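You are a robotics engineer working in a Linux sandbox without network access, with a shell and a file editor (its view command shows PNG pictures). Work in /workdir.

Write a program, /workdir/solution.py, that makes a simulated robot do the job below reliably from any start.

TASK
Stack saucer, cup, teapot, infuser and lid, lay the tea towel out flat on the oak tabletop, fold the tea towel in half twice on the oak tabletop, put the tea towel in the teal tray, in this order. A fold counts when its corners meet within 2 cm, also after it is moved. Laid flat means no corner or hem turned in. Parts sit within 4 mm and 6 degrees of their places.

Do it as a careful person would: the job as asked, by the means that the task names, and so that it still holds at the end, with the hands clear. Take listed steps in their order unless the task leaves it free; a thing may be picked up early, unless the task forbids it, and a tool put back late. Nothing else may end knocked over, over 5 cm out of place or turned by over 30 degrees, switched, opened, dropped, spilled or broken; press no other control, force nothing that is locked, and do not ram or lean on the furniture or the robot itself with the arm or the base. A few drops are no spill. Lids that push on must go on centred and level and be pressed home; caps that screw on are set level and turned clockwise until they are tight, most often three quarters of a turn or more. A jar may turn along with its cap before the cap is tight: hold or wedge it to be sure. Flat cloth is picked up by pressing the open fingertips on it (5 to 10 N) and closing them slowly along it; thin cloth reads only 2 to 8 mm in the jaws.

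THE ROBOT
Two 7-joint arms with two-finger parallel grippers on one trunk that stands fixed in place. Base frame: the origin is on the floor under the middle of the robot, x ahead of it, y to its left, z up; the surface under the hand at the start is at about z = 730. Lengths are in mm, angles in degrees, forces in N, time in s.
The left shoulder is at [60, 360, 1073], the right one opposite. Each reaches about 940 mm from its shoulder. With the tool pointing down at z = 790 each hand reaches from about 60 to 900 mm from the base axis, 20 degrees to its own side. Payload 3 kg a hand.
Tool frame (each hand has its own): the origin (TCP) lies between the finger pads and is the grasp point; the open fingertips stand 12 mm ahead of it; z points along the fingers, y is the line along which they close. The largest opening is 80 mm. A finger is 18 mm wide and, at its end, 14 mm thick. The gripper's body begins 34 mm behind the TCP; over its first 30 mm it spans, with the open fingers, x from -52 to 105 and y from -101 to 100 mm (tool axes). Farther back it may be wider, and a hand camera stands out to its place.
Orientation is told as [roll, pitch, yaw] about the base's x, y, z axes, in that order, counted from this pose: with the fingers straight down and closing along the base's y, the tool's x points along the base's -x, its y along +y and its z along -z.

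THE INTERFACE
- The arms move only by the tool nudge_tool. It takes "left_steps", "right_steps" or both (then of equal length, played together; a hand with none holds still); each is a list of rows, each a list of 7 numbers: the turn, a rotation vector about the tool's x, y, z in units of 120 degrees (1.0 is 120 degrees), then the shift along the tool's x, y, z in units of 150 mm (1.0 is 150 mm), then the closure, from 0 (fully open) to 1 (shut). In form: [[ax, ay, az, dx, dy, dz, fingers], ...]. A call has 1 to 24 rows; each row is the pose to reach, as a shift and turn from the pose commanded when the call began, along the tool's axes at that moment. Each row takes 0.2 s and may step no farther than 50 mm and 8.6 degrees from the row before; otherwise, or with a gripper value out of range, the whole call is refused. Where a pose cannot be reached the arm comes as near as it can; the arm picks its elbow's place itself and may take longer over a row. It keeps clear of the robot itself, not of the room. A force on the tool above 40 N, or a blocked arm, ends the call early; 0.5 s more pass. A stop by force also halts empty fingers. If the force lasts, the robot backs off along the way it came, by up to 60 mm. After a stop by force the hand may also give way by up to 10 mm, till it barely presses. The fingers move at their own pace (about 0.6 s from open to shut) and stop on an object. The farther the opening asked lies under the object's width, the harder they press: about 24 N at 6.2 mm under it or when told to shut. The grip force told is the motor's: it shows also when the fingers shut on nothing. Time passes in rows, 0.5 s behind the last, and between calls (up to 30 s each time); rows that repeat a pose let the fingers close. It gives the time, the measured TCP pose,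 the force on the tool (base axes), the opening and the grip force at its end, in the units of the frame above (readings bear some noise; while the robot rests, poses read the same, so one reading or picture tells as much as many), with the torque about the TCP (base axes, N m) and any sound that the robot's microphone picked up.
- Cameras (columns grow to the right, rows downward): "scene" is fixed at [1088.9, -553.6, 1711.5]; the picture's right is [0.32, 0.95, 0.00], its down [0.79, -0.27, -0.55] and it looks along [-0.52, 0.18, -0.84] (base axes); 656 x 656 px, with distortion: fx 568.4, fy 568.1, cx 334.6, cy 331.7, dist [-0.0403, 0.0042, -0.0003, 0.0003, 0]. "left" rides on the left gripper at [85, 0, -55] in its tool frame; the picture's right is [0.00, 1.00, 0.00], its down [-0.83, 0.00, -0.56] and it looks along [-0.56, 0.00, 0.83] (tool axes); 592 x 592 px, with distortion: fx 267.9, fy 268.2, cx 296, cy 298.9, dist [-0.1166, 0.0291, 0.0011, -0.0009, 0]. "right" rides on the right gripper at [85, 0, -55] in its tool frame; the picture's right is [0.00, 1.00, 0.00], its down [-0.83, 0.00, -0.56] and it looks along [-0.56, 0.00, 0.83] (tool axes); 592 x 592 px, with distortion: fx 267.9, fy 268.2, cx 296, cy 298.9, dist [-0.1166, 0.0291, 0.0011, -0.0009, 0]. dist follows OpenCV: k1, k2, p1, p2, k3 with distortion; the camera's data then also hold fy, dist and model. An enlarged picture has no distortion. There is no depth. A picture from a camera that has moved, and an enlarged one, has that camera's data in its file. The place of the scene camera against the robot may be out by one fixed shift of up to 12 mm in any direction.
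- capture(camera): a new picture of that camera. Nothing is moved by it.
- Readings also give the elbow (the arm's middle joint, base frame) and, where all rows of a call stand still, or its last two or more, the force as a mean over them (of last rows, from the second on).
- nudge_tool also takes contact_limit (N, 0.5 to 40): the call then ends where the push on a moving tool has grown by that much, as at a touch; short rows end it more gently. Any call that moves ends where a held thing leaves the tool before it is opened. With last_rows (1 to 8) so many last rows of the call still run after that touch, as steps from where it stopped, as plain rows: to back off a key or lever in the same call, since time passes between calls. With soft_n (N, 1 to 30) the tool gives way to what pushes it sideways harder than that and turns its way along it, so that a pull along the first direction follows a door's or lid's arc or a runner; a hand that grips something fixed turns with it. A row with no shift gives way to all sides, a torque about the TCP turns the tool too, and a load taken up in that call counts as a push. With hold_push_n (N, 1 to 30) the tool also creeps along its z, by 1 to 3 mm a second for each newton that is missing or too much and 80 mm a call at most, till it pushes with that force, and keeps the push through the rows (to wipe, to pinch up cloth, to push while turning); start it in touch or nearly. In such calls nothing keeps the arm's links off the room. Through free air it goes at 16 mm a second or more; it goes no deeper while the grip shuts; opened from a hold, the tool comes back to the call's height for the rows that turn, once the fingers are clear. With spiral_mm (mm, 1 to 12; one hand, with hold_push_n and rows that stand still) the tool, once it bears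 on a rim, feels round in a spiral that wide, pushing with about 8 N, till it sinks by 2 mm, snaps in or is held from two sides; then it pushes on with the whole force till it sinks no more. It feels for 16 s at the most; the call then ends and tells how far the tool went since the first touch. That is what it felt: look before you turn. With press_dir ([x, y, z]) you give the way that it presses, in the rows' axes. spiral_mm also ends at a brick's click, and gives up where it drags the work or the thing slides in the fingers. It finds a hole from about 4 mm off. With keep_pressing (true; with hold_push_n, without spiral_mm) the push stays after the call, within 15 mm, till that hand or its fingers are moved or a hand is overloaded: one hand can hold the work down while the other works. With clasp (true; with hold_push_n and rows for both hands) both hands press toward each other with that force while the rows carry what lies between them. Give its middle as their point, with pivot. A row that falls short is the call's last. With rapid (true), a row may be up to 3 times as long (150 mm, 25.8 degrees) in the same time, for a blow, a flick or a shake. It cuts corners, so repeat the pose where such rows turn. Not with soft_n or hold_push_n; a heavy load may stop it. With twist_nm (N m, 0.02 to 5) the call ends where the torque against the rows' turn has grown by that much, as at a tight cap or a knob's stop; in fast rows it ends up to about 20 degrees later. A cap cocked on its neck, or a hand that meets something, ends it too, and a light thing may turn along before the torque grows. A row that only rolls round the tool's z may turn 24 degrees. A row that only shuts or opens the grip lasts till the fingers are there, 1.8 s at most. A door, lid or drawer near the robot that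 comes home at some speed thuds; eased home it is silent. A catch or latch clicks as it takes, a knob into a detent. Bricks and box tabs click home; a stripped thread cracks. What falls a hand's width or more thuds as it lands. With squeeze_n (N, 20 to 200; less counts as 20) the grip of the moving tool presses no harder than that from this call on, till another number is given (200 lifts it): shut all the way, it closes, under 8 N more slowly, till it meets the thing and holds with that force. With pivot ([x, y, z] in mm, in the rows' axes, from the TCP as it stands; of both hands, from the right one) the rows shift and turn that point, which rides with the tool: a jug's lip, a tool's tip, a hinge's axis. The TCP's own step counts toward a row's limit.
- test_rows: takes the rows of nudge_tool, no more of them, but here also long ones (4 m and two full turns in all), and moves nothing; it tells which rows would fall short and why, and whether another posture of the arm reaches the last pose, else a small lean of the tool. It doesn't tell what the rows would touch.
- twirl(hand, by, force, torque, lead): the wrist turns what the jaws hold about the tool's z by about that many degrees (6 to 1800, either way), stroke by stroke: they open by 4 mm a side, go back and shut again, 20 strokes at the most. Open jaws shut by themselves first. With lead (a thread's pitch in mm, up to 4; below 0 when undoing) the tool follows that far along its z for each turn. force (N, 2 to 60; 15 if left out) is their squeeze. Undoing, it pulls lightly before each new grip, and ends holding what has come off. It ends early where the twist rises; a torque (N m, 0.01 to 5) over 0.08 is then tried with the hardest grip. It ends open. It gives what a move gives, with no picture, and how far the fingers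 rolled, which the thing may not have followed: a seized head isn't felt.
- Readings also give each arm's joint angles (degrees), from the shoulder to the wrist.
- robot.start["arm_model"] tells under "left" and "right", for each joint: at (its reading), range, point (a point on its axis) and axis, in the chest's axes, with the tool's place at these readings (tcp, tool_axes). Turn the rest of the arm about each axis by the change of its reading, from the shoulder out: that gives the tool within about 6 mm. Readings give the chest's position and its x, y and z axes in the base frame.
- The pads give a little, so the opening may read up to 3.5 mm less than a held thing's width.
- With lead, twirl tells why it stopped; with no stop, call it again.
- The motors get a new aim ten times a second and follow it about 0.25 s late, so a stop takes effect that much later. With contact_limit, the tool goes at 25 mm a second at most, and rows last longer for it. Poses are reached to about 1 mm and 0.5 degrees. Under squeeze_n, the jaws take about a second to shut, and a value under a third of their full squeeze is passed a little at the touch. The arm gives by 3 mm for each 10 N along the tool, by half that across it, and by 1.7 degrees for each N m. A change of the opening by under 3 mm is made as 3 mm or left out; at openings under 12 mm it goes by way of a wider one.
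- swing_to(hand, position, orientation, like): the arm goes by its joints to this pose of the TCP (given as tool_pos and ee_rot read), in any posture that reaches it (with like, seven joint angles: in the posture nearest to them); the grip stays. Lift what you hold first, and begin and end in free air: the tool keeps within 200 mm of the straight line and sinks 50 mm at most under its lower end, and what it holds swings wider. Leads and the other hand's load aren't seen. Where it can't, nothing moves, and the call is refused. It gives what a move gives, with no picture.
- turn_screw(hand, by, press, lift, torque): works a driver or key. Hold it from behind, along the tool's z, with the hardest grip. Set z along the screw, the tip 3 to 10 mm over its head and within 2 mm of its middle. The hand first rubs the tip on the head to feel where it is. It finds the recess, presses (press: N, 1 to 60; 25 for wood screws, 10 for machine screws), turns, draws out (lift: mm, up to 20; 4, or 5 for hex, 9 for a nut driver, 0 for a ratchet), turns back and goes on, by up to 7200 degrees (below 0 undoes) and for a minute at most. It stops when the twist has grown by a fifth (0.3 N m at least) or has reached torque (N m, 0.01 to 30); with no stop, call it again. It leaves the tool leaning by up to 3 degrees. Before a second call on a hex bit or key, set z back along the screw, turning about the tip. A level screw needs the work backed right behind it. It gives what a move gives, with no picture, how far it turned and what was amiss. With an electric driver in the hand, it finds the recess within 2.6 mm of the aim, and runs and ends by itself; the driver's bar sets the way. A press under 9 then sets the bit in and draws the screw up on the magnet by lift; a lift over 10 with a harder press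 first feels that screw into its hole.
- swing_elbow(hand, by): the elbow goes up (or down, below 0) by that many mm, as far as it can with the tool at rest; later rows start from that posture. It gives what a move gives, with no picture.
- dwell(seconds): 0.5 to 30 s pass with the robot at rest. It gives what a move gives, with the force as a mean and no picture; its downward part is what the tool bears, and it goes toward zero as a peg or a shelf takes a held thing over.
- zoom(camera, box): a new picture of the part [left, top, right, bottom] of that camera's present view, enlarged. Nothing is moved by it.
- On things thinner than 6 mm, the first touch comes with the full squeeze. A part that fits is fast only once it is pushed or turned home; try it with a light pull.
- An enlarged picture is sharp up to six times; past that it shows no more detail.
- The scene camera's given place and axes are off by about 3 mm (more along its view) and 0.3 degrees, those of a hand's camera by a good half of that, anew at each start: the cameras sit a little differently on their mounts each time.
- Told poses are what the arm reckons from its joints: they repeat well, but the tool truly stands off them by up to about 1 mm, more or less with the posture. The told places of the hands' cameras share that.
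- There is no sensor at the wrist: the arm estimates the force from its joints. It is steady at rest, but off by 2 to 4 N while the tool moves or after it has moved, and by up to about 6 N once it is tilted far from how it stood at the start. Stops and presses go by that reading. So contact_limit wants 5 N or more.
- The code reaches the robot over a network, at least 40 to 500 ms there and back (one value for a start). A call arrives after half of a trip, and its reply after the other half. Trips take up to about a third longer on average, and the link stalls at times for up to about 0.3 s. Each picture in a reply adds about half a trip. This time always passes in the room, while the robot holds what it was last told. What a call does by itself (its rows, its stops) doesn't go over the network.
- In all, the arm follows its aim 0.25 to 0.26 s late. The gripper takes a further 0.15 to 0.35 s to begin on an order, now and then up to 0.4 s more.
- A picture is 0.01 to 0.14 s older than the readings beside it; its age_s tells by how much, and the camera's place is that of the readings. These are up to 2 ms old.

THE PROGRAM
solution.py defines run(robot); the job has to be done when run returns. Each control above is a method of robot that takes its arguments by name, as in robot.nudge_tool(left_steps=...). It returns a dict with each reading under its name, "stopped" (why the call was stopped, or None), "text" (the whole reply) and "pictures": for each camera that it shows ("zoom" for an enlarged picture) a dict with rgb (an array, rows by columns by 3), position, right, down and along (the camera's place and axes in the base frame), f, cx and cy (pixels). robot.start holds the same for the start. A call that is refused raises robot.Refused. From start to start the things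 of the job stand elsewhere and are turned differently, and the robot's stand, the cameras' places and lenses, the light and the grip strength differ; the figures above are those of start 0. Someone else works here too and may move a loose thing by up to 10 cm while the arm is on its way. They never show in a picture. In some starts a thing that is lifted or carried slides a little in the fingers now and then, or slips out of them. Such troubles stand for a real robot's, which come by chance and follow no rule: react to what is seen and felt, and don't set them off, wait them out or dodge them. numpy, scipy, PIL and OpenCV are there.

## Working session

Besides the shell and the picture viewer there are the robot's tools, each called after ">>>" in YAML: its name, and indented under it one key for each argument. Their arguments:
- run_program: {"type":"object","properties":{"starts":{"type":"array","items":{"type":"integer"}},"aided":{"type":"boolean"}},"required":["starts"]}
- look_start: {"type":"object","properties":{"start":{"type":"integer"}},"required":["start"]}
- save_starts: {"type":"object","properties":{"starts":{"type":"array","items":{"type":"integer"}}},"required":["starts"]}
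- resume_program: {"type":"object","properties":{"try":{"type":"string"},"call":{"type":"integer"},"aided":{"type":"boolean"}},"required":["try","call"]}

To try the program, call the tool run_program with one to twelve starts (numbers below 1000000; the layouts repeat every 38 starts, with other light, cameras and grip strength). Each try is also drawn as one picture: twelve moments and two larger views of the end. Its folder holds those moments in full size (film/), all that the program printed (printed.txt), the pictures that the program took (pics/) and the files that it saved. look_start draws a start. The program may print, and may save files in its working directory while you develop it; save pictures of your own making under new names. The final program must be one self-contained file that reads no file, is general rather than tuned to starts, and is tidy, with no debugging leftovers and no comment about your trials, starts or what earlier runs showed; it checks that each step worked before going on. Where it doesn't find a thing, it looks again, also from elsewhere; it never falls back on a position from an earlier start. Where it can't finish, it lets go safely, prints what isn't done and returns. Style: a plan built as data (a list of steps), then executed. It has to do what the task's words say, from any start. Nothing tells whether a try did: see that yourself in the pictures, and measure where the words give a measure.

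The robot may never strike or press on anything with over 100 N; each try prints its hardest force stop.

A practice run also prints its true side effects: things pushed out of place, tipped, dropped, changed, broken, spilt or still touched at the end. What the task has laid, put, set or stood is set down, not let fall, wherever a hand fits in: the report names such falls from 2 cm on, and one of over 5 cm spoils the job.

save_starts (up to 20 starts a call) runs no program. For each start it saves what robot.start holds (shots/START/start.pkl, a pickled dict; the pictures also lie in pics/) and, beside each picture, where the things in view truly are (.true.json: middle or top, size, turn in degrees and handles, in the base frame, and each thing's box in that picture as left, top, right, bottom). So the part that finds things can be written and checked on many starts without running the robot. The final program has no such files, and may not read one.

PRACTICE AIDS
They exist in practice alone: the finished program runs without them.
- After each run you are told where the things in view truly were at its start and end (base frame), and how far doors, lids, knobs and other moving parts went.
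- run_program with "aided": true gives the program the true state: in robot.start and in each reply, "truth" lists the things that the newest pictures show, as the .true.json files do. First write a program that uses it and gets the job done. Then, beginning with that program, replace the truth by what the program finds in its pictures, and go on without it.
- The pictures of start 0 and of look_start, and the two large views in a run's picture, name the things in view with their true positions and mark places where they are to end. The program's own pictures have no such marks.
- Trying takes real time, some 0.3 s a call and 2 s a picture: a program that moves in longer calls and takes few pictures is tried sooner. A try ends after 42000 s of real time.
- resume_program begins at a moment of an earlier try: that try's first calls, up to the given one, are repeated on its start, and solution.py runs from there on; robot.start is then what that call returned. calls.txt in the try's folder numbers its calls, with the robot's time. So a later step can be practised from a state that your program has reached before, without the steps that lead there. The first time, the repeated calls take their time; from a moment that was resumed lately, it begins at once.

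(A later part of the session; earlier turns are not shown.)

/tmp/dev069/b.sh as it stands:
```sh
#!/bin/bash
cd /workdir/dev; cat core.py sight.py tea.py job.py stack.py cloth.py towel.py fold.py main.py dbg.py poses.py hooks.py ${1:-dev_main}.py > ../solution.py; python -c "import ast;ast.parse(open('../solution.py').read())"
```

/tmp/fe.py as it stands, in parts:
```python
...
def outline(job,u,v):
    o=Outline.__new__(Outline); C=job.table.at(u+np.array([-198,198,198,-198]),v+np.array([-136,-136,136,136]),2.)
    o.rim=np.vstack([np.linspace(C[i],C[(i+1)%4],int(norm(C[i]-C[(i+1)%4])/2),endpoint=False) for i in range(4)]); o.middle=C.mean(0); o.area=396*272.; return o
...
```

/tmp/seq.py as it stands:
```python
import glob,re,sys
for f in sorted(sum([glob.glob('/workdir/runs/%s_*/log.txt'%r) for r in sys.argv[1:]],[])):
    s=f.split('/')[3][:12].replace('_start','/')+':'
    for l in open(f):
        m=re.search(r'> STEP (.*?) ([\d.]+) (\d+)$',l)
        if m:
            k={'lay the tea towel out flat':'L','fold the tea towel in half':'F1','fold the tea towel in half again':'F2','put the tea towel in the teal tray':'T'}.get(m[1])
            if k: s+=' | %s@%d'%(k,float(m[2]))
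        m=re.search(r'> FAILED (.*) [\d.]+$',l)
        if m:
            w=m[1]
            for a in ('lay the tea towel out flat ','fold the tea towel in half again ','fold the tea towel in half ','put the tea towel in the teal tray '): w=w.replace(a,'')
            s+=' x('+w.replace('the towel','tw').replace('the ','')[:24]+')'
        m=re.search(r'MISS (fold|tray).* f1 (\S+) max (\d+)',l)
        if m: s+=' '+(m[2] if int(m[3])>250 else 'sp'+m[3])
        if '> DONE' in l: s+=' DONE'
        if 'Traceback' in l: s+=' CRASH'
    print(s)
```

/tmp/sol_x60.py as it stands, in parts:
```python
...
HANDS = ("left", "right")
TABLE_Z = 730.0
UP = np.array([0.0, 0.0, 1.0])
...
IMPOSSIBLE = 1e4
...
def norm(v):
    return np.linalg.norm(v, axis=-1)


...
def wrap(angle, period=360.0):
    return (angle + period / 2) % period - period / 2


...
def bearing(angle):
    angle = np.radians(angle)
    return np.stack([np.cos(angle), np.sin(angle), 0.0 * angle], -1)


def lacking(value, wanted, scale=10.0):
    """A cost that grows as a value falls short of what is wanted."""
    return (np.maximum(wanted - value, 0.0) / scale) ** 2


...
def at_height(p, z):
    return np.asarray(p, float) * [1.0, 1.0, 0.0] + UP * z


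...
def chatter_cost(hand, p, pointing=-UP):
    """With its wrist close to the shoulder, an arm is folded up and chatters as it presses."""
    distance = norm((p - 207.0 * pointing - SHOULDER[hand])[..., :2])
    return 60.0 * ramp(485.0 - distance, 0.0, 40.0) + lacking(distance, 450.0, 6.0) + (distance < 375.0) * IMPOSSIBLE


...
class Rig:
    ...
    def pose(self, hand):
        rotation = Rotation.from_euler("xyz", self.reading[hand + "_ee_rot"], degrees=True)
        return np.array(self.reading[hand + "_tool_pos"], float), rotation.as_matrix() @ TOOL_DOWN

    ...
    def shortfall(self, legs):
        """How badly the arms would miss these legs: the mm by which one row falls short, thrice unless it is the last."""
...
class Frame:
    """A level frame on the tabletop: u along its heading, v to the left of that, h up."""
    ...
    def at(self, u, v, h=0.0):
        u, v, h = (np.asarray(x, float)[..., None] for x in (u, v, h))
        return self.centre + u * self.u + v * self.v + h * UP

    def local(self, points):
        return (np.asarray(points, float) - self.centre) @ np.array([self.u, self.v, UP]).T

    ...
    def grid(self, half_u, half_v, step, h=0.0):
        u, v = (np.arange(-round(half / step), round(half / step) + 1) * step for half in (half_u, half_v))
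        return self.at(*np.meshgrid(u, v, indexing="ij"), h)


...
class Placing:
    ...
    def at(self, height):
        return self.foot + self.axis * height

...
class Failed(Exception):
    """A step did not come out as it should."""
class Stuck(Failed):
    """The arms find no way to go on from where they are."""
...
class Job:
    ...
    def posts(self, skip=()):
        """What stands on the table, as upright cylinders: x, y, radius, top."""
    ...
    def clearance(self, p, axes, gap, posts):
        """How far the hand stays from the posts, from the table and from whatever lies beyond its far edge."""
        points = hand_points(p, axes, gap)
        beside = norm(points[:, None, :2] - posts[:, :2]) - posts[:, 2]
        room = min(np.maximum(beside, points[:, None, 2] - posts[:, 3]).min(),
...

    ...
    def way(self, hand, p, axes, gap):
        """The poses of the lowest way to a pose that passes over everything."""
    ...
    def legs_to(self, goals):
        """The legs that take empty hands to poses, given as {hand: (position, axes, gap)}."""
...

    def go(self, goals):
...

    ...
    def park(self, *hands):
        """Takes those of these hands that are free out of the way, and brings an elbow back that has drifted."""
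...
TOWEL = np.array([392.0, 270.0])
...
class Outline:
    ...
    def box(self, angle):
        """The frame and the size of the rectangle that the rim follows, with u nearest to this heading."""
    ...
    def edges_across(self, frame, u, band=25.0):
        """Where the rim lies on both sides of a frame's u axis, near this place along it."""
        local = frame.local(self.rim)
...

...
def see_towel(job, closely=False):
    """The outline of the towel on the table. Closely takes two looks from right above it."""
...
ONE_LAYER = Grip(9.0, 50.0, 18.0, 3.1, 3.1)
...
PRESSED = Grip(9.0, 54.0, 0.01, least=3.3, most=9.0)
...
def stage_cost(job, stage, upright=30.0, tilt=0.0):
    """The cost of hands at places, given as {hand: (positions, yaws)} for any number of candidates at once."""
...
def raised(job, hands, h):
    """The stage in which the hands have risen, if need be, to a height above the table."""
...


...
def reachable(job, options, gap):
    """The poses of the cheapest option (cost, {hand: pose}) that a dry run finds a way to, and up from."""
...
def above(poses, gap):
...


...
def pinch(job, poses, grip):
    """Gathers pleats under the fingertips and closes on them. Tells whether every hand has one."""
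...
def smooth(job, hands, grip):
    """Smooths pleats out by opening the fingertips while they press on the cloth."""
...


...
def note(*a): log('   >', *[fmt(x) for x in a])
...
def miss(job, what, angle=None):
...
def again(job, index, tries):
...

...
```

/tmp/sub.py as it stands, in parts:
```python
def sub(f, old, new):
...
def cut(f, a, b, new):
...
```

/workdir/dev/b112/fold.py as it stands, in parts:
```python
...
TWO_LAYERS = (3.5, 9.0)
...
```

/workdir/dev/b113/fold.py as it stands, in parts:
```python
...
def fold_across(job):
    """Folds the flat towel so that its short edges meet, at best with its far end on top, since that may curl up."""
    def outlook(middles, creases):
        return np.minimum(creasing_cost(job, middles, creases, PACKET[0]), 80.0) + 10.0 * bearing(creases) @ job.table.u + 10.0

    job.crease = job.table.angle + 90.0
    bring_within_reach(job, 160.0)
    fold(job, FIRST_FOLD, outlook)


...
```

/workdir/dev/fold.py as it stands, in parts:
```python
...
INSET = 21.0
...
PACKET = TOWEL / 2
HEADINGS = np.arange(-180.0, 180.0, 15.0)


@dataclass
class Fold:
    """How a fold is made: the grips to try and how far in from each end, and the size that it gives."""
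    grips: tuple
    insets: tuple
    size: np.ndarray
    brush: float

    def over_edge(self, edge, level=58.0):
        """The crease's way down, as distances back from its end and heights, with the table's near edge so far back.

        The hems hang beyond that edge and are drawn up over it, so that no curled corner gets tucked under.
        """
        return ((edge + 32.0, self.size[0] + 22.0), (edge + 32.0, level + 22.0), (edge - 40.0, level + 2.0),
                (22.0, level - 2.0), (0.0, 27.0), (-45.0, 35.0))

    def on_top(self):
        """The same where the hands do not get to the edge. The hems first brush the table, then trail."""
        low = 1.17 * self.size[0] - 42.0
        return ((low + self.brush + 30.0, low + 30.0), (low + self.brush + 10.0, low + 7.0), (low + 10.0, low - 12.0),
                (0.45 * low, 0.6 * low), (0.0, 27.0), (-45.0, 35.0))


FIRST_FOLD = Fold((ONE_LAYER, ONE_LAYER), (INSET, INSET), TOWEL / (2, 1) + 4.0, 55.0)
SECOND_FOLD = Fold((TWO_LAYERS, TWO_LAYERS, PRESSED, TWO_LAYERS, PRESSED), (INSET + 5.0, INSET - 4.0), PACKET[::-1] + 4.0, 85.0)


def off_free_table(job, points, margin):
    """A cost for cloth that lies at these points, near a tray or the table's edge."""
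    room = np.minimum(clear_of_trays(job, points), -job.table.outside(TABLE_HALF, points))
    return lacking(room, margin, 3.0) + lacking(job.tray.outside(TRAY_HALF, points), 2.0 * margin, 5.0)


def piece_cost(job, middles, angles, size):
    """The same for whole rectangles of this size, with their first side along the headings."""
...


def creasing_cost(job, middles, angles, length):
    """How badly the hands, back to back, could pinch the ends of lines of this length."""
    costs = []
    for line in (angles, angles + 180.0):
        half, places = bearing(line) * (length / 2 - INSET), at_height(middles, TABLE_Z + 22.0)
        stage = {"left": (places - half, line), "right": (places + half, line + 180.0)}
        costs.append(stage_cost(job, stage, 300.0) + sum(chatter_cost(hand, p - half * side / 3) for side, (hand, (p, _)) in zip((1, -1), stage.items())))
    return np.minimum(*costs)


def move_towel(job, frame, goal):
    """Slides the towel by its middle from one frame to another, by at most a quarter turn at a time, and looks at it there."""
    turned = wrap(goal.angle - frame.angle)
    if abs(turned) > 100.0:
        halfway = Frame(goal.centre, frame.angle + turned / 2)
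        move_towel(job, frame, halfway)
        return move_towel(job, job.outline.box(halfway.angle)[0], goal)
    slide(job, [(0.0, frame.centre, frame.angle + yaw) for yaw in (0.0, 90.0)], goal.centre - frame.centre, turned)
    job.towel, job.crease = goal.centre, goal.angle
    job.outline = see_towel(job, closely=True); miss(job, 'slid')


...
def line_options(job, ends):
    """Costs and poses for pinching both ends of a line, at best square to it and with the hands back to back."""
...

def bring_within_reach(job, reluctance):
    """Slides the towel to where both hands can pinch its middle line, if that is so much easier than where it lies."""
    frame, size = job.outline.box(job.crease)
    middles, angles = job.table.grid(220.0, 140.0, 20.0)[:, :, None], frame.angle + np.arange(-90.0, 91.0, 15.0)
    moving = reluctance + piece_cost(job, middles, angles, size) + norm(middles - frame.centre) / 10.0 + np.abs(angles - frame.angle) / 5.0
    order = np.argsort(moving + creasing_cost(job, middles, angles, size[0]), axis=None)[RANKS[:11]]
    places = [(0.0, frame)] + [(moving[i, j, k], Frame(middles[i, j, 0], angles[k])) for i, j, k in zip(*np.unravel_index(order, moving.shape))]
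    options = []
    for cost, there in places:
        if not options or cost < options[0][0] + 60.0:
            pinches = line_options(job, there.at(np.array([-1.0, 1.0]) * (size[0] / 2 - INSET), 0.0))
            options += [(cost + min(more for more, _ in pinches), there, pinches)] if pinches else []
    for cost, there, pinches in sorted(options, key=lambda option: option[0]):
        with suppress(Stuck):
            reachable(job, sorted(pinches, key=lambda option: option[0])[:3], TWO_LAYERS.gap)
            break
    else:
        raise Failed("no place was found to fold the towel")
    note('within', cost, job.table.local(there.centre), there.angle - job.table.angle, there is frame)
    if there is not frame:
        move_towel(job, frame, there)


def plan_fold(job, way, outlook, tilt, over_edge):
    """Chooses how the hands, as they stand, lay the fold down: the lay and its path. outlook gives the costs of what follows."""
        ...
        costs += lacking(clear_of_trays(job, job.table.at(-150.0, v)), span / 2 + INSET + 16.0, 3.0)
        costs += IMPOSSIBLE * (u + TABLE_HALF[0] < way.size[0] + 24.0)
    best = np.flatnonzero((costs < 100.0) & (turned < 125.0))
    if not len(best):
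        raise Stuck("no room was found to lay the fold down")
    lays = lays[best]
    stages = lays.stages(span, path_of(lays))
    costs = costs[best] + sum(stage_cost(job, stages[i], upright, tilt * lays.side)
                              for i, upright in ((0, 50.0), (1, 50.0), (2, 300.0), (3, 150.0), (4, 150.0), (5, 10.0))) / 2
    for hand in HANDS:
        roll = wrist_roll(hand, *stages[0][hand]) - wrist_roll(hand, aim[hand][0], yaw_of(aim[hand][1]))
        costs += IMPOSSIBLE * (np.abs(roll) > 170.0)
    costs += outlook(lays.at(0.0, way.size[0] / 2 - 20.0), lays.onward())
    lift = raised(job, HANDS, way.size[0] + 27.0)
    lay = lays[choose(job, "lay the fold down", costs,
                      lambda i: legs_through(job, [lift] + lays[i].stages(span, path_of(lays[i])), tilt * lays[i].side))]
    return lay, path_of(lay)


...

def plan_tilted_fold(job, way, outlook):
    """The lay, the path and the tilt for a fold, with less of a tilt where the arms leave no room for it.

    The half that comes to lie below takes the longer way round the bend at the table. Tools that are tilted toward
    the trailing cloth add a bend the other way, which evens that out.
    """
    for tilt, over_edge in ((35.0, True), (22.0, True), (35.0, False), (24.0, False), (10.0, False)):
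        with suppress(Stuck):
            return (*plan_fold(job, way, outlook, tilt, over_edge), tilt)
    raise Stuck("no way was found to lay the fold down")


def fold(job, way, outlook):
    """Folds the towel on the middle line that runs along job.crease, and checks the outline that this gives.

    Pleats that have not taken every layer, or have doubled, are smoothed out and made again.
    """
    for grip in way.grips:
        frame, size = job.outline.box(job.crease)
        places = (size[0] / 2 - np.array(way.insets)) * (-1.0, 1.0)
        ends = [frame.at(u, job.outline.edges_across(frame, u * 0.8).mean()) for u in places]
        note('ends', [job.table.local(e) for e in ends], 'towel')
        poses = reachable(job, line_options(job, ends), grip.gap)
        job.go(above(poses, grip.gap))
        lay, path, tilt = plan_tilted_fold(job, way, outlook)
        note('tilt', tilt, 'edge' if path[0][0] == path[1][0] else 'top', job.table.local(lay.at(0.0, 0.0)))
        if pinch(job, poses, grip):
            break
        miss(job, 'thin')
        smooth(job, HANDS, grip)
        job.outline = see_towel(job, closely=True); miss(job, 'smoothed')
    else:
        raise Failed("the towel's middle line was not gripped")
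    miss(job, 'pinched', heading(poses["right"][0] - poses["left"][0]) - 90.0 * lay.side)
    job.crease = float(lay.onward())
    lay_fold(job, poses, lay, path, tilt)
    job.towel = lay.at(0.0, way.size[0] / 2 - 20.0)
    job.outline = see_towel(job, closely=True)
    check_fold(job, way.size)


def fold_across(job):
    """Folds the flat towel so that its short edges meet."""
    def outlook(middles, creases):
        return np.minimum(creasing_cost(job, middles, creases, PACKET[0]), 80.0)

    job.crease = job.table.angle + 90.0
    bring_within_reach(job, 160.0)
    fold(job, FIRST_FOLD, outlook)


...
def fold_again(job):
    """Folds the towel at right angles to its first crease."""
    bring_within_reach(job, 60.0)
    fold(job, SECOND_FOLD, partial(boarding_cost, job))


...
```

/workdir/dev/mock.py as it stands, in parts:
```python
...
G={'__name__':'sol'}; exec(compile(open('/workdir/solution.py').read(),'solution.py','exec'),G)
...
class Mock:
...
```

```bash
cd /workdir; cat /tmp/sub.py; cat > /tmp/ed2.py <<'EOF'
import sys; sys.path.insert(0,'/tmp')
from sub import *
f='/workdir/dev/fold.py'
cut(f,'@dataclass\nclass Fold:','def off_free_table','''@dataclass
class Fold:
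    """How a fold is made: the grips to try and how far in from each end, the size that it gives, how far the hems brush
    the table before they trail, and the ways to lay it down, each a tilt and whether to use the table's near edge.

    The half that comes to lie below takes the longer way round the bend at the table. Tools that are tilted toward
    the trailing cloth add a bend the other way, which evens that out.
    """
    grips: tuple
    insets: tuple
    size: np.ndarray
    brush: float
    manners: tuple

    def on_top(self):
        """The crease's way down, as distances back from its end and heights."""
        low = 1.17 * self.size[0] - 42.0
        return ((low + self.brush + 30.0, low + 30.0), (low + self.brush + 10.0, low + 7.0), (low + 10.0, low - 12.0),
                (0.45 * low, 0.6 * low), (0.0, 27.0), (-45.0, 35.0))

    def over_edge(self, edge, level=58.0):
        """The same with the hems hung beyond an edge so far back and drawn up over it, which tucks no corner under."""
        return ((edge + 32.0, self.size[0] + 22.0), (edge + 32.0, level + 22.0), (edge - 40.0, level + 2.0),
                (22.0, level - 2.0), (0.0, 27.0), (-45.0, 35.0))


ON_TOP = ((35.0, False), (24.0, False), (10.0, False))
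FIRST_FOLD = Fold((ONE_LAYER, ONE_LAYER), (INSET, INSET), TOWEL / (2, 1) + 4.0, 55.0, ON_TOP)
SECOND_FOLD = Fold((TWO_LAYERS, TWO_LAYERS, PRESSED, TWO_LAYERS, PRESSED), (INSET + 5.0, INSET - 4.0), PACKET[::-1] + 4.0, 85.0,
                   ((35.0, True), (22.0, True), *ON_TOP))


''')
sub(f,'''def bring_within_reach(job, reluctance):
    """Slides the towel to where both hands can pinch its middle line, if that is so much easier than where it lies."""
    frame, size = job.outline.box(job.crease)
    middles, angles = job.table.grid(220.0, 140.0, 20.0)[:, :, None], frame.angle + np.arange(-90.0, 91.0, 15.0)
    moving = reluctance + piece_cost(job, middles, angles, size) + norm(middles - frame.centre) / 10.0 + np.abs(angles - frame.angle) / 5.0
''','''def bring_within_reach(job, reluctance, tried):
    """Slides the towel to where both hands can pinch its middle line, if that is so much easier than where it lies.

    It is kept away from the frames that were tried in vain.
    """
    frame, size = job.outline.box(job.crease)
    middles, angles = job.table.grid(220.0, 140.0, 20.0)[:, :, None], frame.angle + np.arange(-90.0, 91.0, 15.0)
    moving = reluctance + piece_cost(job, middles, angles, size) + norm(middles - frame.centre) / 10.0 + np.abs(angles - frame.angle) / 5.0
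    for place in tried:
        moving += lacking(norm(middles - place.centre) + 2.0 * np.abs(wrap(angles - place.angle)), 70.0, 3.0)
''')
sub(f,'places = [(0.0, frame)] + [(moving','places = [(0.0, frame)] * (not tried) + [(moving')
sub(f,'''                              for i, upright in ((0, 50.0), (1, 50.0), (2, 300.0), (3, 150.0), (4, 150.0), (5, 10.0))) / 2''',
'''                              for i, upright in ((0, 50.0), (2 - over_edge, 300.0), (3, 120.0), (4, 150.0), (5, 10.0))) / 2''')
sub(f,'''    lift = raised(job, HANDS, way.size[0] + 27.0)
''','''    costs += IMPOSSIBLE * (over_edge & (costs > EDGE_LIMIT))
    lift = raised(job, HANDS, way.size[0] + 27.0)
''')
sub(f,'HEADINGS = np.arange(-180.0, 180.0, 15.0)\n','HEADINGS = np.arange(-180.0, 180.0, 15.0)\nEDGE_LIMIT = 400.0\n')
cut(f,'def plan_tilted_fold','    miss(job, \'pinched\'','''def prepare_fold(job, way, outlook, grip):
    """Takes the hands over the ends of the middle line. Gives the poses to pinch at, and the lay, path and tilt for the fold."""
    frame, size = job.outline.box(job.crease)
    places = (size[0] / 2 - np.array(way.insets)) * (-1.0, 1.0)
    ends = [frame.at(u, job.outline.edges_across(frame, u * 0.8).mean()) for u in places]
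    note('ends', [job.table.local(e) for e in ends], 'towel')
    poses = reachable(job, line_options(job, ends), grip.gap)
    job.go(above(poses, grip.gap))
    for tilt, over_edge in way.manners:
        with suppress(Stuck):
            return (poses, *plan_fold(job, way, outlook, tilt, over_edge), tilt)
    raise Stuck("no way was found to lay the fold down")


def fold(job, way, outlook, reluctance):
    """Folds the towel on the middle line that runs along job.crease, and checks the outline that this gives.

    Pleats that have not taken every layer, or have doubled, are smoothed out and made again. Where the arms find no
    way, the towel is slid elsewhere.
    """
    grips, tried = list(way.grips), []
    bring_within_reach(job, reluctance, tried)
    while grips and len(tried) < 3:
        try:
            poses, lay, path, tilt = prepare_fold(job, way, outlook, grips[0])
        except Stuck:
            tried.append(job.outline.box(job.crease)[0]); note('CRAMPED')
            job.park(*HANDS)
            bring_within_reach(job, reluctance, tried)
            continue
        note('tilt', tilt, 'edge' if path[0][0] == path[1][0] else 'top', job.table.local(lay.at(0.0, 0.0)))
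        if pinch(job, poses, grips[0]):
            break
        miss(job, 'thin')
        smooth(job, HANDS, grips.pop(0))
        job.outline = see_towel(job, closely=True); miss(job, 'smoothed')
    else:
        raise Failed("the towel's middle line was not gripped")
''')
sub(f,'''    """Folds the flat towel so that its short edges meet."""
    def outlook(middles, creases):
        return np.minimum(creasing_cost(job, middles, creases, PACKET[0]), 80.0)

    job.crease = job.table.angle + 90.0
    bring_within_reach(job, 160.0)
    fold(job, FIRST_FOLD, outlook)''','''    """Folds the flat towel so that its short edges meet, at best with its far end on top, since that may curl up."""
    def outlook(middles, creases):
        return np.minimum(creasing_cost(job, middles, creases, PACKET[0]), 80.0) + 10.0 * bearing(creases) @ job.table.u + 10.0

    job.crease = job.table.angle + 90.0
    fold(job, FIRST_FOLD, outlook, 160.0)''')
sub(f,'''    bring_within_reach(job, 60.0)
    fold(job, SECOND_FOLD, partial(boarding_cost, job))''','''    fold(job, SECOND_FOLD, partial(boarding_cost, job), 60.0)''')
EOF
python /tmp/ed2.py; bash dev/b.sh
sed -e '$d' dev/mock.py > /tmp/mockf.py; cat >> /tmp/mockf.py <<'EOF'
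G['log']=lambda *a: print(N,*[str(x)[:150] for x in a]) if any(k in ' '.join(map(str,a)) for k in('FAILED','Traceback','tilt','within','CRAMP','boarding','lay the fold down')) and 'inf' not in ' '.join(map(str,a)) else None
m=Mock(); J=G['Job'](m); G['JOB'].append(J); G['setup'](J); m.state='draw_onto_table'; m.rounds=2; J.park('left','right'); t=time.time()
J.outline=G['see_towel'](J,True)
for s in('fold_across','fold_again'): G[s](J)
print('cpu',int(time.time()-t))
EOF
cd /tmp; for p in "3 0" "4 26" "32 9"; do for n in $p; do python /tmp/mockf.py $n > /tmp/mf$n.txt 2>&1 & done; wait; done; for n in 3 0 4 26 32 9; do grep -v choose /tmp/mf$n.txt | tail -7; grep choose /tmp/mf$n.txt | tail -2; done | cut -c1-170
```

```text
def sub(f, old, new):
    s=open('/workdir/dev/'+f).read(); assert s.count(old)==1,(f,old,s.count(old)); open('/workdir/dev/'+f,'w').write(s.replace(old,new))
def cut(f, a, b, new):
    s=open('/workdir/dev/'+f).read(); i=s.index(a); j=s.index(b,i) if b else len(s); open('/workdir/dev/'+f,'w').write(s[:i]+new+s[j:])
3    > within 20.92 [-79.5, -36.0, 0.0] 90.00 True
3    > tilt 22.00 edge [80.0, -50.0, 0.0]
3    > within 55.06 [0.8, -49.5, 0.0] 0.00 True
3    > tilt 35.00 edge [60.0, -60.0, 0.0]
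cpu 11
3    > choose lay the fold down 490.81 9.86 0 ((l [125.0, 66.0, 35.0] -90) (r [125.0, -166.0, 35.0] 90))
3    > choose lay the fold down 65.15 15.91 0 ((l [105.0, 19.0, 35.0] -90) (r [105.0, -139.0, 35.0] 90))
0    > within 103.40 [-79.5, -36.0, 0.0] 90.03 True
0    > tilt 35.00 top [-220.0, -60.0, 0.0]
0    > within 137.45 [-40.0, 20.0, 0.0] -269.95 False
0    > tilt 35.00 top [-240.0, -40.0, 0.0]
cpu 9
0    > choose lay the fold down 619.04 12.05 0 ((l [-265.0, 56.0, 35.0] -89) (r [-265.0, -176.0, 35.0] 90))
0    > choose lay the fold down 774.30 19.38 0 ((l [-285.0, 38.0, 35.0] -90) (r [-285.0, -118.0, 35.0] 90))
    fold(job, FIRST_FOLD, outlook)
    ~~~~^^^^^^^^^^^^^^^^^^^^^^^^^^
  File "solution.py", line 2527, in fold
    poses = reachable(job, line_options(job, ends), grip.gap)
  File "solution.py", line 1630, in reachable
    raise Stuck("the hands do not get to the towel")
sol.Stuck: the hands do not get to the towel
26    > within 108.53 [-79.5, -39.0, 0.0] 89.98 True
26    > tilt 22.00 edge [100.0, -60.0, 0.0]
26    > within 57.55 [20.3, -59.3, 0.0] 0.08 True
26    > tilt 35.00 edge [40.0, -70.0, 0.0]
cpu 11
26    > choose lay the fold down 373.95 9.89 0 ((l [145.0, 56.0, 35.0] -90) (r [145.0, -176.0, 35.0] 90))
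26    > choose lay the fold down 97.14 12.21 0 ((l [85.0, 9.0, 35.0] -90) (r [85.0, -149.0, 35.0] 90))
32    > within 139.94 [-79.5, -39.0, 0.0] 90.02 True
32    > tilt 35.00 top [0.0, -20.0, 0.0]
32    > within 112.70 [40.0, 20.0, 0.0] 89.97 False
32    > tilt 35.00 top [-20.0, -20.0, 0.0]
cpu 13
32    > choose lay the fold down 135.74 16.48 0 ((l [45.0, 96.0, 35.0] -90) (r [45.0, -136.0, 35.0] 90))
32    > choose lay the fold down 171.75 15.53 0 ((l [3.0, 67.0, 35.0] -75) (r [43.0, -84.0, 35.0] 105))
9    > within 21.08 [-80.2, -40.5, 0.0] 89.99 True
9    > tilt 22.00 edge [-40.0, -60.0, 0.0]
9    > within 14.49 [-120.2, -59.6, 0.0] -0.32 True
9    > tilt 35.00 edge [-40.0, -60.0, 0.0]
cpu 11
9    > choose lay the fold down 565.44 8.96 0 ((l [5.0, 56.0, 35.0] -89) (r [5.0, -176.0, 35.0] 90))
9    > choose lay the fold down 112.33 19.39 0 ((l [4.0, 18.0, 35.0] -90) (r [5.0, -138.0, 35.0] 90))Traceback (most recent call last):
  File "/tmp/ed2.py", line 4, in <module>
    cut(f,'@dataclass\nclass Fold:','def off_free_table','''@dataclass
    ~~~^^^^^^^^^^^^^^^^^^^^^^^^^^^^^^^^^^^^^^^^^^^^^^^^^^^^^^^^^^^^^^^
    class Fold:
    ^^^^^^^^^^^
    ...<29 lines>...
    
    
    ''')
    ^^^^
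  File "/tmp/sub.py", line 4, in cut
    s=open('/workdir/dev/'+f).read(); i=s.index(a); j=s.index(b,i) if b else len(s); open('/workdir/dev/'+f,'w').write(s[:i]+new+s[j:])
      ~~~~^^^^^^^^^^^^^^^^^^^
FileNotFoundError: [Errno 2] No such file or directory: '/workdir/dev//workdir/dev/fold.py'
```

```bash
cd /workdir; sed -i "s#f='/workdir/dev/fold.py'#f='fold.py'#" /tmp/ed2.py; python /tmp/ed2.py; bash dev/b.sh
cat > /tmp/mf.sh <<'EOF'
cd /tmp; echo $@ | xargs -n1 -P2 sh -c 'python /tmp/mockf.py $0 > /tmp/mf$0.txt 2>&1'; for n in $@; do grep -v choose /tmp/mf$n.txt | tail -7 | cut -c1-110 | tr '\n' ';'; echo; grep -B1 "> tilt" /tmp/mf$n.txt | grep choose | cut -c1-150; done
EOF
bash /tmp/mf.sh 3 0 4 26 32 9 5 8; for r in 072_start608 072_start612 113_start613 113_start578; do echo $r; grep -E "choose lay the fold down" runs/$r/log.txt | grep -v inf | head -3 | cut -c1-150; done
```

```text
3    > within 20.92 [-79.5, -36.0, 0.0] 90.00 True;3    > tilt 35.00 top [20.0, -20.0, 0.0];3    > within 29.80 [-59.2, -19.5, 0.0] -0.00 True;3    > tilt 35.00 edge [60.0, -60.0, 0.0];cpu 11;
3    > choose lay the fold down 50.24 16.48 0 ((l [65.0, 96.0, 35.0] -90) (r [65.0, -136.0, 35.0] 90))
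3    > choose lay the fold down 59.55 15.91 0 ((l [105.0, 19.0, 35.0] -90) (r [105.0, -139.0, 35.0] 90))
0    > within 103.40 [-79.5, -36.0, 0.0] 90.03 True;0    > tilt 35.00 top [-220.0, -60.0, 0.0];0    > within 137.45 [-40.0, 20.0, 0.0] -269.95 False;0    > tilt 35.00 top [-240.0, -40.0, 0.0];cpu 8;
0    > choose lay the fold down 615.17 12.05 0 ((l [-265.0, 56.0, 35.0] -89) (r [-265.0, -176.0, 35.0] 90))
0    > choose lay the fold down 724.02 19.38 0 ((l [-285.0, 38.0, 35.0] -90) (r [-285.0, -118.0, 35.0] 90))
                                          ~~~~^^^;  File "solution.py", line 2569, in fold_across;    fold(job, FIRST_FOLD, outlook, 160.0);    ~~~~^^^^^^^^^^^^^^^^^^^^^^^^^^^^^^^^^;  File "solution.py", line 2554, in fold;    raise Failed("the towel's middle line was not gripped");sol.Failed: the towel's middle line was not gripped;
26    > within 108.53 [-79.5, -39.0, 0.0] 89.98 True;26    > tilt 35.00 top [60.0, -40.0, 0.0];26    > within 49.46 [-19.7, -39.7, 0.0] 0.01 True;26    > CRAMPED;26    > within 92.05 [60.0, -20.0, 0.0] 15.01 False;26    > tilt 35.00 edge [40.0, -30.0, 0.0];cpu 24;
26    > choose lay the fold down 105.10 23.97 0 ((l [105.0, 76.0, 35.0] -90) (r [105.0, -156.0, 35.0] 90))
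26    > choose lay the fold down 93.28 14.29 0 ((l [85.0, 49.0, 35.0] -89) (r [85.0, -109.0, 35.0] 90))
32    > within 139.94 [-79.5, -39.0, 0.0] 90.02 True;32    > tilt 35.00 top [0.0, -20.0, 0.0];32    > within 112.70 [40.0, 20.0, 0.0] 89.97 False;32    > tilt 35.00 top [-20.0, -20.0, 0.0];cpu 13;
32    > choose lay the fold down 150.70 16.48 0 ((l [45.0, 96.0, 35.0] -90) (r [45.0, -136.0, 35.0] 90))
32    > choose lay the fold down 156.42 15.53 0 ((l [3.0, 67.0, 35.0] -75) (r [43.0, -84.0, 35.0] 105))
9    > within 21.08 [-80.2, -40.5, 0.0] 89.99 True;9    > tilt 35.00 top [0.0, -20.0, 0.0];9    > within 14.23 [-80.2, -20.2, 0.0] -0.14 True;9    > tilt 35.00 edge [-20.0, -30.0, 0.0];cpu 11;
9    > choose lay the fold down 58.19 24.56 0 ((l [45.0, 96.0, 35.0] -89) (r [45.0, -136.0, 35.0] 90))
9    > choose lay the fold down 99.33 14.42 0 ((l [25.0, 48.0, 35.0] -89) (r [24.0, -108.0, 35.0] 90))
                                          ~~~~^^^;  File "solution.py", line 2569, in fold_across;    fold(job, FIRST_FOLD, outlook, 160.0);    ~~~~^^^^^^^^^^^^^^^^^^^^^^^^^^^^^^^^^;  File "solution.py", line 2554, in fold;    raise Failed("the towel's middle line was not gripped");sol.Failed: the towel's middle line was not gripped;
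8    > within 104.80 [-79.5, -36.0, 0.0] 90.03 True;8    > tilt 35.00 top [-220.0, -60.0, 0.0];8    > within 137.45 [-40.0, 20.0, 0.0] -269.95 False;8    > tilt 35.00 top [-260.0, -20.0, 0.0];cpu 9;
8    > choose lay the fold down 497.73 18.89 0 ((l [-265.0, 56.0, 35.0] -90) (r [-265.0, -176.0, 35.0] 90))
8    > choose lay the fold down 1210.01 12.94 0 ((l [-305.0, 58.0, 35.0] -90) (r [-305.0, -98.0, 35.0] 90))
072_start608
   > choose lay the fold down 482.83 14.70 14.00 ((l [-284.0, 56.0, 35.0] -90) (r [-284.0, -176.0, 35.0] 90))
   > choose lay the fold down 690.85 9.14 0 ((l [-60.0, 50.0, 35.0] -59) (r [17.0, -85.0, 35.0] 120))
   > choose lay the fold down 495.21 14.70 14.00 ((l [-284.0, 55.0, 35.0] -90) (r [-284.0, -175.0, 35.0] 90))
072_start612
   > choose lay the fold down 237.31 22.38 0 ((l [-305.0, 74.0, 35.0] 108) (r [-305.0, -154.0, 35.0] 90))
113_start613
   > choose lay the fold down 500.10 8.73 25.00 ((l [-313.0, 59.0, 35.0] -74) (r [-253.0, -163.0, 35.0] 105))
   > choose lay the fold down 542.54 14.54 0 ((l [-323.0, -16.0, 35.0] -75) (r [-283.0, -166.0, 35.0] 105))
   > choose lay the fold down 459.09 9.71 0 ((l [-323.0, -38.0, 35.0] -75) (r [-283.0, -184.0, 35.0] 104))
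113_start578
   > choose lay the fold down 532.29 17.36 0 ((l [-264.0, 55.0, 35.0] -89) (r [-264.0, -175.0, 35.0] 89))
   > choose lay the fold down 400.55 14.83 0 ((l [-264.0, 18.0, 35.0] -89) (r [-264.0, -138.0, 35.0] 90))
   > choose lay the fold down 531.81 17.04 7.00 ((l [-264.0, 55.0, 35.0] -89) (r [-264.0, -175.0, 35.0] 90))
```

```bash
cd /tmp; head -12 mf4.txt | cut -c1-170; cd /workdir; grep -E "> (within|reach|tilt|ends)|choose lay the f" runs/072_start612/log.txt | awk '/within/{f=1} f' | head -20 | cut -c1-200;  python /tmp/seq.py 069 072 113 | grep -E "/(612|613|574|575|536|537|498|499|650|651)" | cut -c1-700
```

```text
4    > within 580.58 [-140.0, -20.0, 0.0] 180.03 False
4    > CRAMPED
4    > within 242.76 [-40.0, -60.0, 0.0] 149.98 False
4    > CRAMPED
4    > within 243.81 [-20.0, -40.0, 0.0] 165.05 False
4    > CRAMPED
4    > within 243.54 [-20.0, -40.0, 0.0] 165.01 False
Traceback (most recent call last):
  File "/tmp/mockf.py", line 98, in <module>
    for s in('fold_across','fold_again'): G[s](J)
                                          ~~~~^^^
  File "solution.py", line 2569, in fold_across
069/574: x(stand teapot on cup teap) x(stand teapot on cup teap) x(put lid on infuser lid d) | L@343 x(a corner or hem of tw is) | L@467 x(tw was not gripped by bo) | L@489 x(hanging corner was not g) | L@549 x(a corner or hem of tw is) | L@646 x(a corner or hem of tw is) | L@770 x(tw was not gripped by bo) | L@791 x(tw did not open on table) | L@967 x(hands did not get throug) | L@970 x(hands did not get throug) | L@972 x(a corner or hem of tw is) | L@1140 x(tw did not open on table) | L@1318 x(tw's next corner did not) | L@1366
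069/575: | L@209 x(tw did not open on table) | L@394 | F1@545 sp203 x(tw's edges do not meet) | L@604 x(a corner or hem of tw is) | L@802 x(tw was not gripped by bo) | L@822 x(a corner or hem of tw is) | L@1006 x(tw was not gripped by bo) | L@1029 x(a corner or hem of tw is) | L@1180 x(no place was found to ha) | L@1208 x(no place was found to ha) | L@1208 | F1@1407 [27,26] x(tw's edges do not meet) | L@1471
072/612: x(stand teapot on cup teap) x(stand teapot on cup teap) x(put infuser in teapot in) | L@310 x(tw's next corner did not) | L@380 | F1@508 sp222 x(tw's edges do not meet) | L@570 x(a corner or hem of tw is) | L@700 x(a corner or hem of tw is) | L@784 x(a corner or hem of tw is) | L@924 x(tw was not gripped by bo) | L@963 x(tw was not gripped by bo) | L@1008 x(a corner or hem of tw is) | L@1150 x(a corner or hem of tw is) | L@1278 x(a corner or hem of tw is) | L@1372 x(tw was not gripped by bo) | L@1412 x(a corner or hem of tw is) | L@1534 x(a corner or hem of tw is) | L@1686
072/613: x(put lid on infuser lid d) | L@269 x(tw was not gripped) | L@289 x(no way was found to spre) | L@463 x(tw's next corner did not) | L@525 x(hanging corner was not g) | L@663 | F1@829 [4,6] | F2@891 x(hands do not get to tw) | L@916 | F1@1180 [9,19] | F2@1239 x(way of left hand was bar) | L@1329 x(tw was not gripped) | L@1368 x(tw was not gripped) | L@1388 x(tw did not hang open) | L@1560
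113/612: | L@196 x(a corner or hem of tw is) | L@408 x(tw was not gripped by bo) | L@451 x(a corner or hem of tw is) | L@694 x(a corner or hem of tw is) | L@920 x(tw was not gripped by bo) | L@959 x(a corner or hem of tw is) | L@1119 x(tw was not gripped) | L@1162 x(a corner or hem of tw is) | L@1384
113/613: | L@223 | F1@444 [7,3] | F2@501 sp17 | T@648 sp18 sp18 DONE | L@714 x(tw slipped out of finger) | L@783 | F1@918 [6,2] | F2@983 x(hands do not get to tw) | L@1008 x(a corner or hem of tw is) | L@1192 x(tw was not gripped by bo) | L@1238
```

```bash
cd /workdir; sed -e '$d' dev/mock.py > /tmp/mq.py; cat >> /tmp/mq.py <<'EOF'
G['log']=lambda *a: None
m=Mock(); J=G['Job'](m); G['JOB'].append(J); G['setup'](J); m.state='draw_onto_table'; m.rounds=2; J.park('left','right')
print(N,'lane',G['lane'](J), J.table.local(J.tray.centre))
for u,v,a in ((-73,-36,0),(-80,-36,0),(-88,-36,0),(-80,-15,0),(-80,0,0),(-80,-20,8),(-80,-20,15),(-120,-20,0)):
    fr=Frame(J.table.at(u,v),J.table.angle+90+a); o=sorted(G['line_options'](J,fr.at(np.array([-1.,1.])*114,0.)),key=lambda o:o[0])
    s=[]
    for c,poses in o[:3]:
        lifted = G['poses_of']({h:(p+UP*140.,G['yaw_of'](ax)) for h,(p,ax) in poses.items()})
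        s.append((int(c),J.rig.shortfall(J.legs_to(G['above'](poses,50.))+[poses,lifted]),[(int(G['yaw_of'](ax)),int(np.degrees(np.arccos(-ax[2,2]*.99999)))) for p,ax in poses.values()], int(G['arm_gap'](*[G['posed_balls'](h,*poses[h]) for h in poses])), int(G['arm_gap'](*[G['posed_balls'](h,*lifted[h]) for h in poses]))))
    print(u,v,a,len(o),s)
EOF
cd /tmp; python mq.py 4 & python mq.py 5 > q5.txt; wait; cat q5.txt; grep -E "> (flat|reach)" /workdir/runs/113_start613/log.txt | awk '/flat/{f=1} f' | head -4 | cut -c1-200
```

```text
4 lane -28.0 [-121. -295.    0.]
-73 -36 0 0 []
-80 -36 0 0 []
-88 -36 0 0 []
-80 -15 0 0 []
-80 0 0 77 [(200, 0, [(-252, 6), (90, 6)], 68, 86), (204, 0, [(-252, 6), (90, 0)], 81, 86), (209, 0, [(-252, 6), (90, 12)], 55, 86)]
-80 -20 8 120 [(143, 0, [(-253, 6), (-262, 0)], 69, 87), (144, 0, [(-253, 6), (-262, 6)], 55, 88), (150, 0, [(-253, 6), (-262, 12)], 43, 88)]
-80 -20 15 251 [(115, 0, [(-255, 6), (-255, 0)], 62, 74), (117, 0, [(-255, 6), (-255, 6)], 47, 74), (125, 0, [(-255, 6), (-255, 12)], 35, 74)]
-120 -20 0 278 [(154, 0, [(-99, 6), (90, 0)], 80, 67), (161, 0, [(-99, 6), (90, 6)], 67, 67), (165, 0, [(-261, 6), (90, 0)], 78, 86)]
5 lane -28.0 [ -68. -300.    0.]
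-73 -36 0 0 []
-80 -36 0 0 []
-88 -36 0 0 []
-80 -15 0 0 []
-80 0 0 77 [(200, 0, [(-252, 6), (90, 6)], 68, 86), (204, 0, [(-252, 6), (90, 0)], 81, 86), (209, 0, [(-252, 6), (90, 12)], 55, 86)]
-80 -20 8 122 [(140, 0, [(-253, 6), (-262, 6)], 55, 88), (143, 0, [(-253, 6), (-262, 0)], 69, 87), (149, 0, [(-253, 6), (-262, 12)], 43, 88)]
-80 -20 15 251 [(115, 0, [(-255, 6), (-255, 0)], 62, 74), (117, 0, [(-255, 6), (-255, 6)], 47, 74), (125, 0, [(-255, 6), (-255, 12)], 35, 74)]
-120 -20 0 328 [(154, 0, [(-99, 6), (90, 0)], 80, 67), (161, 0, [(-99, 6), (90, 6)], 67, 67), (164, 0, [(-99, 6), (-90, 12)], 89, 80)]
   > flat [-77.0, 5.8, 0.0] -1.25 [397.7, 273.0] [4.0, 4.4, 3.4, 8.3] 6.76 [5.3, 5.7, 1.9, 6.3] TRUE[[-278,-124,1],[-271,148,1],[119,140,1],[116,-134,6]] 1.0
   > reach 0 105.02 ((l [-74.5, 121.3] -91.25 12.00) (r [-79.5, -109.6] 88.75 6.00))
   > reach 0 109.55 ((l [-75.4, 121.3] -91.40 12.00) (r [-81.1, -109.6] 88.60 6.00))
   > reach 0 68.98 ((l [-60.7, 119.4] -89.49 20.00) (r [-59.3, -39.4] -269.49 0.08))
```

```bash
cd /workdir; sed -e '$d' dev/mock.py > /tmp/mq.py; cat >> /tmp/mq.py <<'EOF'
G['log']=lambda *a: None
m=Mock(); J=G['Job'](m); G['JOB'].append(J); G['setup'](J); J.park('left','right'); posts=J.posts()
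for v in (-36,-20,0,15):
    fr=Frame(J.table.at(-80,v),J.table.angle+90); ends=fr.at(np.array([1.,-1.])*114,0.)
    print(v,'crease',int(G['creasing_cost'](J,fr.centre,np.array(fr.angle),270.)))
    for h,e in zip(('left','right'),ends):
        o=sorted(G['press_poses'](J,h,[(0,e,fr.angle+s) for s in (0,9,-9,18,-18)],54.),key=lambda o:o[0]); print('  ',h,len(o),[(int(c),int(G['yaw_of'](p[h][1])),np.round(p[h][1][:2,2],2).tolist()) for c,p in o[:2]])
        if h=='left': print('     ',[(l,int(G['spare_reach'](h,e+UP*14,G['tool_axes'](-90,l)[:,2])),int(J.clearance(e+UP*14,G['tool_axes'](-90,l),54.,posts)),int(G['forearm_cost'](J,G['posed_balls'](h,e+UP*14,G['tool_axes'](-90,l))))) for l in (0,12,20,30,40)])
EOF
cd /tmp; python mq.py 4
```

```text
-36 crease 2128
   left 0 []
      [(0, -38, 29, 7), (12, -8, 15, 10079), (20, 7, 9, 10198), (30, 22, -9, 10295), (40, 33, -27, 10328)]
   right 64 [(12, -72, [0.03, -0.1]), (12, -81, [0.02, -0.1])]
-20 crease 1060
   left 0 []
      [(0, -25, 23, 7), (12, 3, 7, 10078), (20, 19, 0, 10195), (30, 34, -9, 10234), (40, 45, -27, 10319)]
   right 62 [(8, 81, [-0.02, -0.1]), (8, 90, [0.0, -0.1])]
0 crease 1227
   left 1 [(76, -252, [0.03, -0.1])]
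      [(0, -9, 3, 7), (12, 19, -3, 10077), (20, 34, -1, 10192), (30, 50, -13, 10132), (40, 60, -27, 10308)]
   right 84 [(0, -81, [0.0, 0.0]), (0, -90, [0.0, 0.0])]
15 crease 1450
   left 0 []
      [(0, 2, -3, 7), (12, 30, -3, 10076), (20, 46, -15, 10134), (30, 61, -28, 10106), (40, 70, -38, 10299)]
   right 75 [(0, -72, [0.0, 0.0]), (0, -81, [0.0, 0.0])]
```

```bash
cd /workdir; cat > /tmp/ed3.py <<'EOF'
import sys; sys.path.insert(0,'/tmp')
from sub import *
f='fold.py'
cut(f,'def creasing_cost','def move_towel','''def creasing_cost(job, middles, angles, length):
    """How badly the hands, at best back to back, could pinch the ends of lines of this length."""
    costs = []
    for line, facing in product((angles, angles + 180.0), (0.0, 180.0)):
        half, places = bearing(line) * (length / 2 - INSET), at_height(middles, TABLE_Z + 22.0)
        stage = {"left": (places - half, line + facing), "right": (places + half, line + 180.0)}
        chatter = sum(chatter_cost(hand, p - half * side / 3) for side, (hand, (p, _)) in zip((1, -1), stage.items()))
        costs.append(stage_cost(job, stage, 300.0) + chatter + facing / 3.0)
    return np.min(costs, 0)


''')
sub(f,'''    middles, angles = job.table.grid(220.0, 140.0, 20.0)[:, :, None], frame.angle + np.arange(-90.0, 91.0, 15.0)
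''','''    middles, angles = job.table.grid(200.0, 100.0, 20.0)[:, :, None], frame.angle + np.array([*np.arange(-90.0, 91.0, 15.0), -8.0, 8.0])
''')
EOF
python /tmp/ed3.py; bash dev/b.sh; bash /tmp/mf.sh 4 5 0 8 32 26
```

```text
                                          ~~~~^^^;  File "solution.py", line 2570, in fold_across;    fold(job, FIRST_FOLD, outlook, 160.0);    ~~~~^^^^^^^^^^^^^^^^^^^^^^^^^^^^^^^^^;  File "solution.py", line 2555, in fold;    raise Failed("the towel's middle line was not gripped");sol.Failed: the towel's middle line was not gripped;
                                          ~~~~^^^;  File "solution.py", line 2570, in fold_across;    fold(job, FIRST_FOLD, outlook, 160.0);    ~~~~^^^^^^^^^^^^^^^^^^^^^^^^^^^^^^^^^;  File "solution.py", line 2555, in fold;    raise Failed("the towel's middle line was not gripped");sol.Failed: the towel's middle line was not gripped;
0    > within 103.40 [-79.5, -36.0, 0.0] 90.03 True;0    > tilt 35.00 top [-220.0, -60.0, 0.0];0    > within 137.45 [-40.0, 20.0, 0.0] -269.95 False;0    > tilt 35.00 top [-240.0, -40.0, 0.0];cpu 9;
0    > choose lay the fold down 615.17 12.05 0 ((l [-265.0, 56.0, 35.0] -89) (r [-265.0, -176.0, 35.0] 90))
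0    > choose lay the fold down 724.02 19.38 0 ((l [-285.0, 38.0, 35.0] -90) (r [-285.0, -118.0, 35.0] 90))
8    > within 104.80 [-79.5, -36.0, 0.0] 90.03 True;8    > tilt 35.00 top [-220.0, -60.0, 0.0];8    > within 137.45 [-40.0, 20.0, 0.0] -269.95 False;8    > tilt 35.00 top [-260.0, -20.0, 0.0];cpu 9;
8    > choose lay the fold down 497.73 18.89 0 ((l [-265.0, 56.0, 35.0] -90) (r [-265.0, -176.0, 35.0] 90))
8    > choose lay the fold down 1210.01 12.94 0 ((l [-305.0, 58.0, 35.0] -90) (r [-305.0, -98.0, 35.0] 90))
32    > within 139.94 [-79.5, -39.0, 0.0] 90.02 True;32    > tilt 35.00 top [0.0, -20.0, 0.0];32    > within 112.70 [40.0, 20.0, 0.0] 89.97 False;32    > tilt 35.00 top [-20.0, -20.0, 0.0];cpu 14;
32    > choose lay the fold down 150.70 16.48 0 ((l [45.0, 96.0, 35.0] -90) (r [45.0, -136.0, 35.0] 90))
32    > choose lay the fold down 156.42 15.53 0 ((l [3.0, 67.0, 35.0] -75) (r [43.0, -84.0, 35.0] 105))
26    > within 108.53 [-79.5, -39.0, 0.0] 89.98 True;26    > tilt 35.00 top [60.0, -40.0, 0.0];26    > within 49.46 [-19.7, -39.7, 0.0] 0.01 True;26    > CRAMPED;26    > within 92.05 [60.0, -20.0, 0.0] 15.01 False;26    > tilt 35.00 edge [40.0, -30.0, 0.0];cpu 22;
26    > choose lay the fold down 98.23 23.97 0 ((l [105.0, 76.0, 35.0] -90) (r [105.0, -156.0, 35.0] 90))
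26    > choose lay the fold down 93.28 14.29 0 ((l [85.0, 49.0, 35.0] -89) (r [85.0, -109.0, 35.0] 90))
```

```bash
cd /workdir; head -8 /tmp/mf4.txt | cut -c1-120; sed -e '$d' dev/mock.py > /tmp/mq.py; cat >> /tmp/mq.py <<'EOF'
L=[]
G['log']=lambda *a: L.append(' '.join(map(str,a)))
m=Mock(); J=G['Job'](m); G['JOB'].append(J); G['setup'](J); J.park('left','right'); posts=J.posts()
for u,v,a in ((-80,0,0),(-80,-20,8),(-80,-20,15),(-120,-30,0),(-140,-40,0),(-110,-30,8),(-40,-60,60),(-20,-40,75),(40,-20,90)):
    fr=Frame(J.table.at(u,v),J.table.angle+90+a); o=sorted(G['line_options'](J,fr.at(np.array([-1.,1.])*114,0.)),key=lambda o:o[0])
    s=''
    if o:
        for h,x in G['above'](o[0][1],50.).items(): J.rig.aim[h]=x[:2]; m.pose[h]=x[:2]
        for tilt in (35.,10.):
            L.clear()
            try: lay,path=G['plan_fold'](J,G['FIRST_FOLD'],lambda a,b:0.,tilt,False); s+=' | '+[l for l in L if 'choose' in l and 'inf' not in l][-1][30:]
            except G['Stuck']: s+=' | none'
    print(u,v,a,'piece',int(G['piece_cost'](J,fr.centre,np.array(fr.angle),(273.,398.))),'crease',int(G['creasing_cost'](J,fr.centre,np.array(fr.angle),273.)),'line',o and (int(o[0][0]),[int(G['yaw_of'](x[1])) for x in o[0][1].values()]),s)
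EOF
cd /tmp; python mq.py 4
```

```text
4    > within 311.76 [20.0, 0.0, 0.0] 105.03 False
4    > CRAMPED
4    > within 311.95 [20.0, 0.0, 0.0] 104.98 False
4    > CRAMPED
4    > within 311.97 [20.0, 0.0, 0.0] 104.99 False
4    > CRAMPED
4    > within 312.05 [20.0, 0.0, 0.0] 104.99 False
Traceback (most recent call last):
-80 0 0 piece 9 crease 870 line (200, [-252, 90])  | 192.92 17.57 0 ((l [-305.0, 93.0, 35.0] 108) (r [-305.0, -134.0, 35.0] 90)) | 95.16 8.46 0 ((l [13.0, 141.0, 35.0] 123) (r [72.0, -78.0, 35.0] 105))
-80 -20 8 piece 75 crease 330 line (140, [-253, -262])  | 195.55 21.16 0 ((l [-305.0, 94.0, 35.0] 99) (r [-305.0, -134.0, 35.0] 90)) | 113.11 10.72 0 ((l [33.0, 141.0, 35.0] 114) (r [92.0, -78.0, 35.0] 105))
-80 -20 15 piece 156 crease 260 line (112, [-255, -255])  | 261.54 20.64 0 ((l [-285.0, 94.0, 35.0] 90) (r [-285.0, -134.0, 35.0] 90)) | 155.16 12.66 0 ((l [33.0, 141.0, 35.0] 105) (r [92.0, -78.0, 35.0] 105))
-120 -30 0 piece 266 crease 299 line (144, [-99, 90])  | 346.01 11.31 0 ((l [-305.0, 74.0, 35.0] -99) (r [-305.0, -154.0, 35.0] 90)) | none
-140 -40 0 piece 529 crease 344 line (181, [-261, 90])  | 196.67 21.16 0 ((l [-305.0, 93.0, 35.0] 99) (r [-305.0, -134.0, 35.0] 90)) | 111.96 10.72 0 ((l [33.0, 141.0, 35.0] 114) (r [92.0, -78.0, 35.0] 105))
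-110 -30 8 piece 349 crease 273 line (117, [-262, -262])  | 261.59 20.64 0 ((l [-285.0, 94.0, 35.0] 90) (r [-285.0, -134.0, 35.0] 90)) | 155.08 12.66 0 ((l [33.0, 141.0, 35.0] 105) (r [92.0, -78.0, 35.0] 105))
-40 -60 60 piece 391 crease 6152 line [] 
-20 -40 75 piece 305 crease 33032 line [] 
40 -20 90 piece 175 crease 37062 line [] 
```

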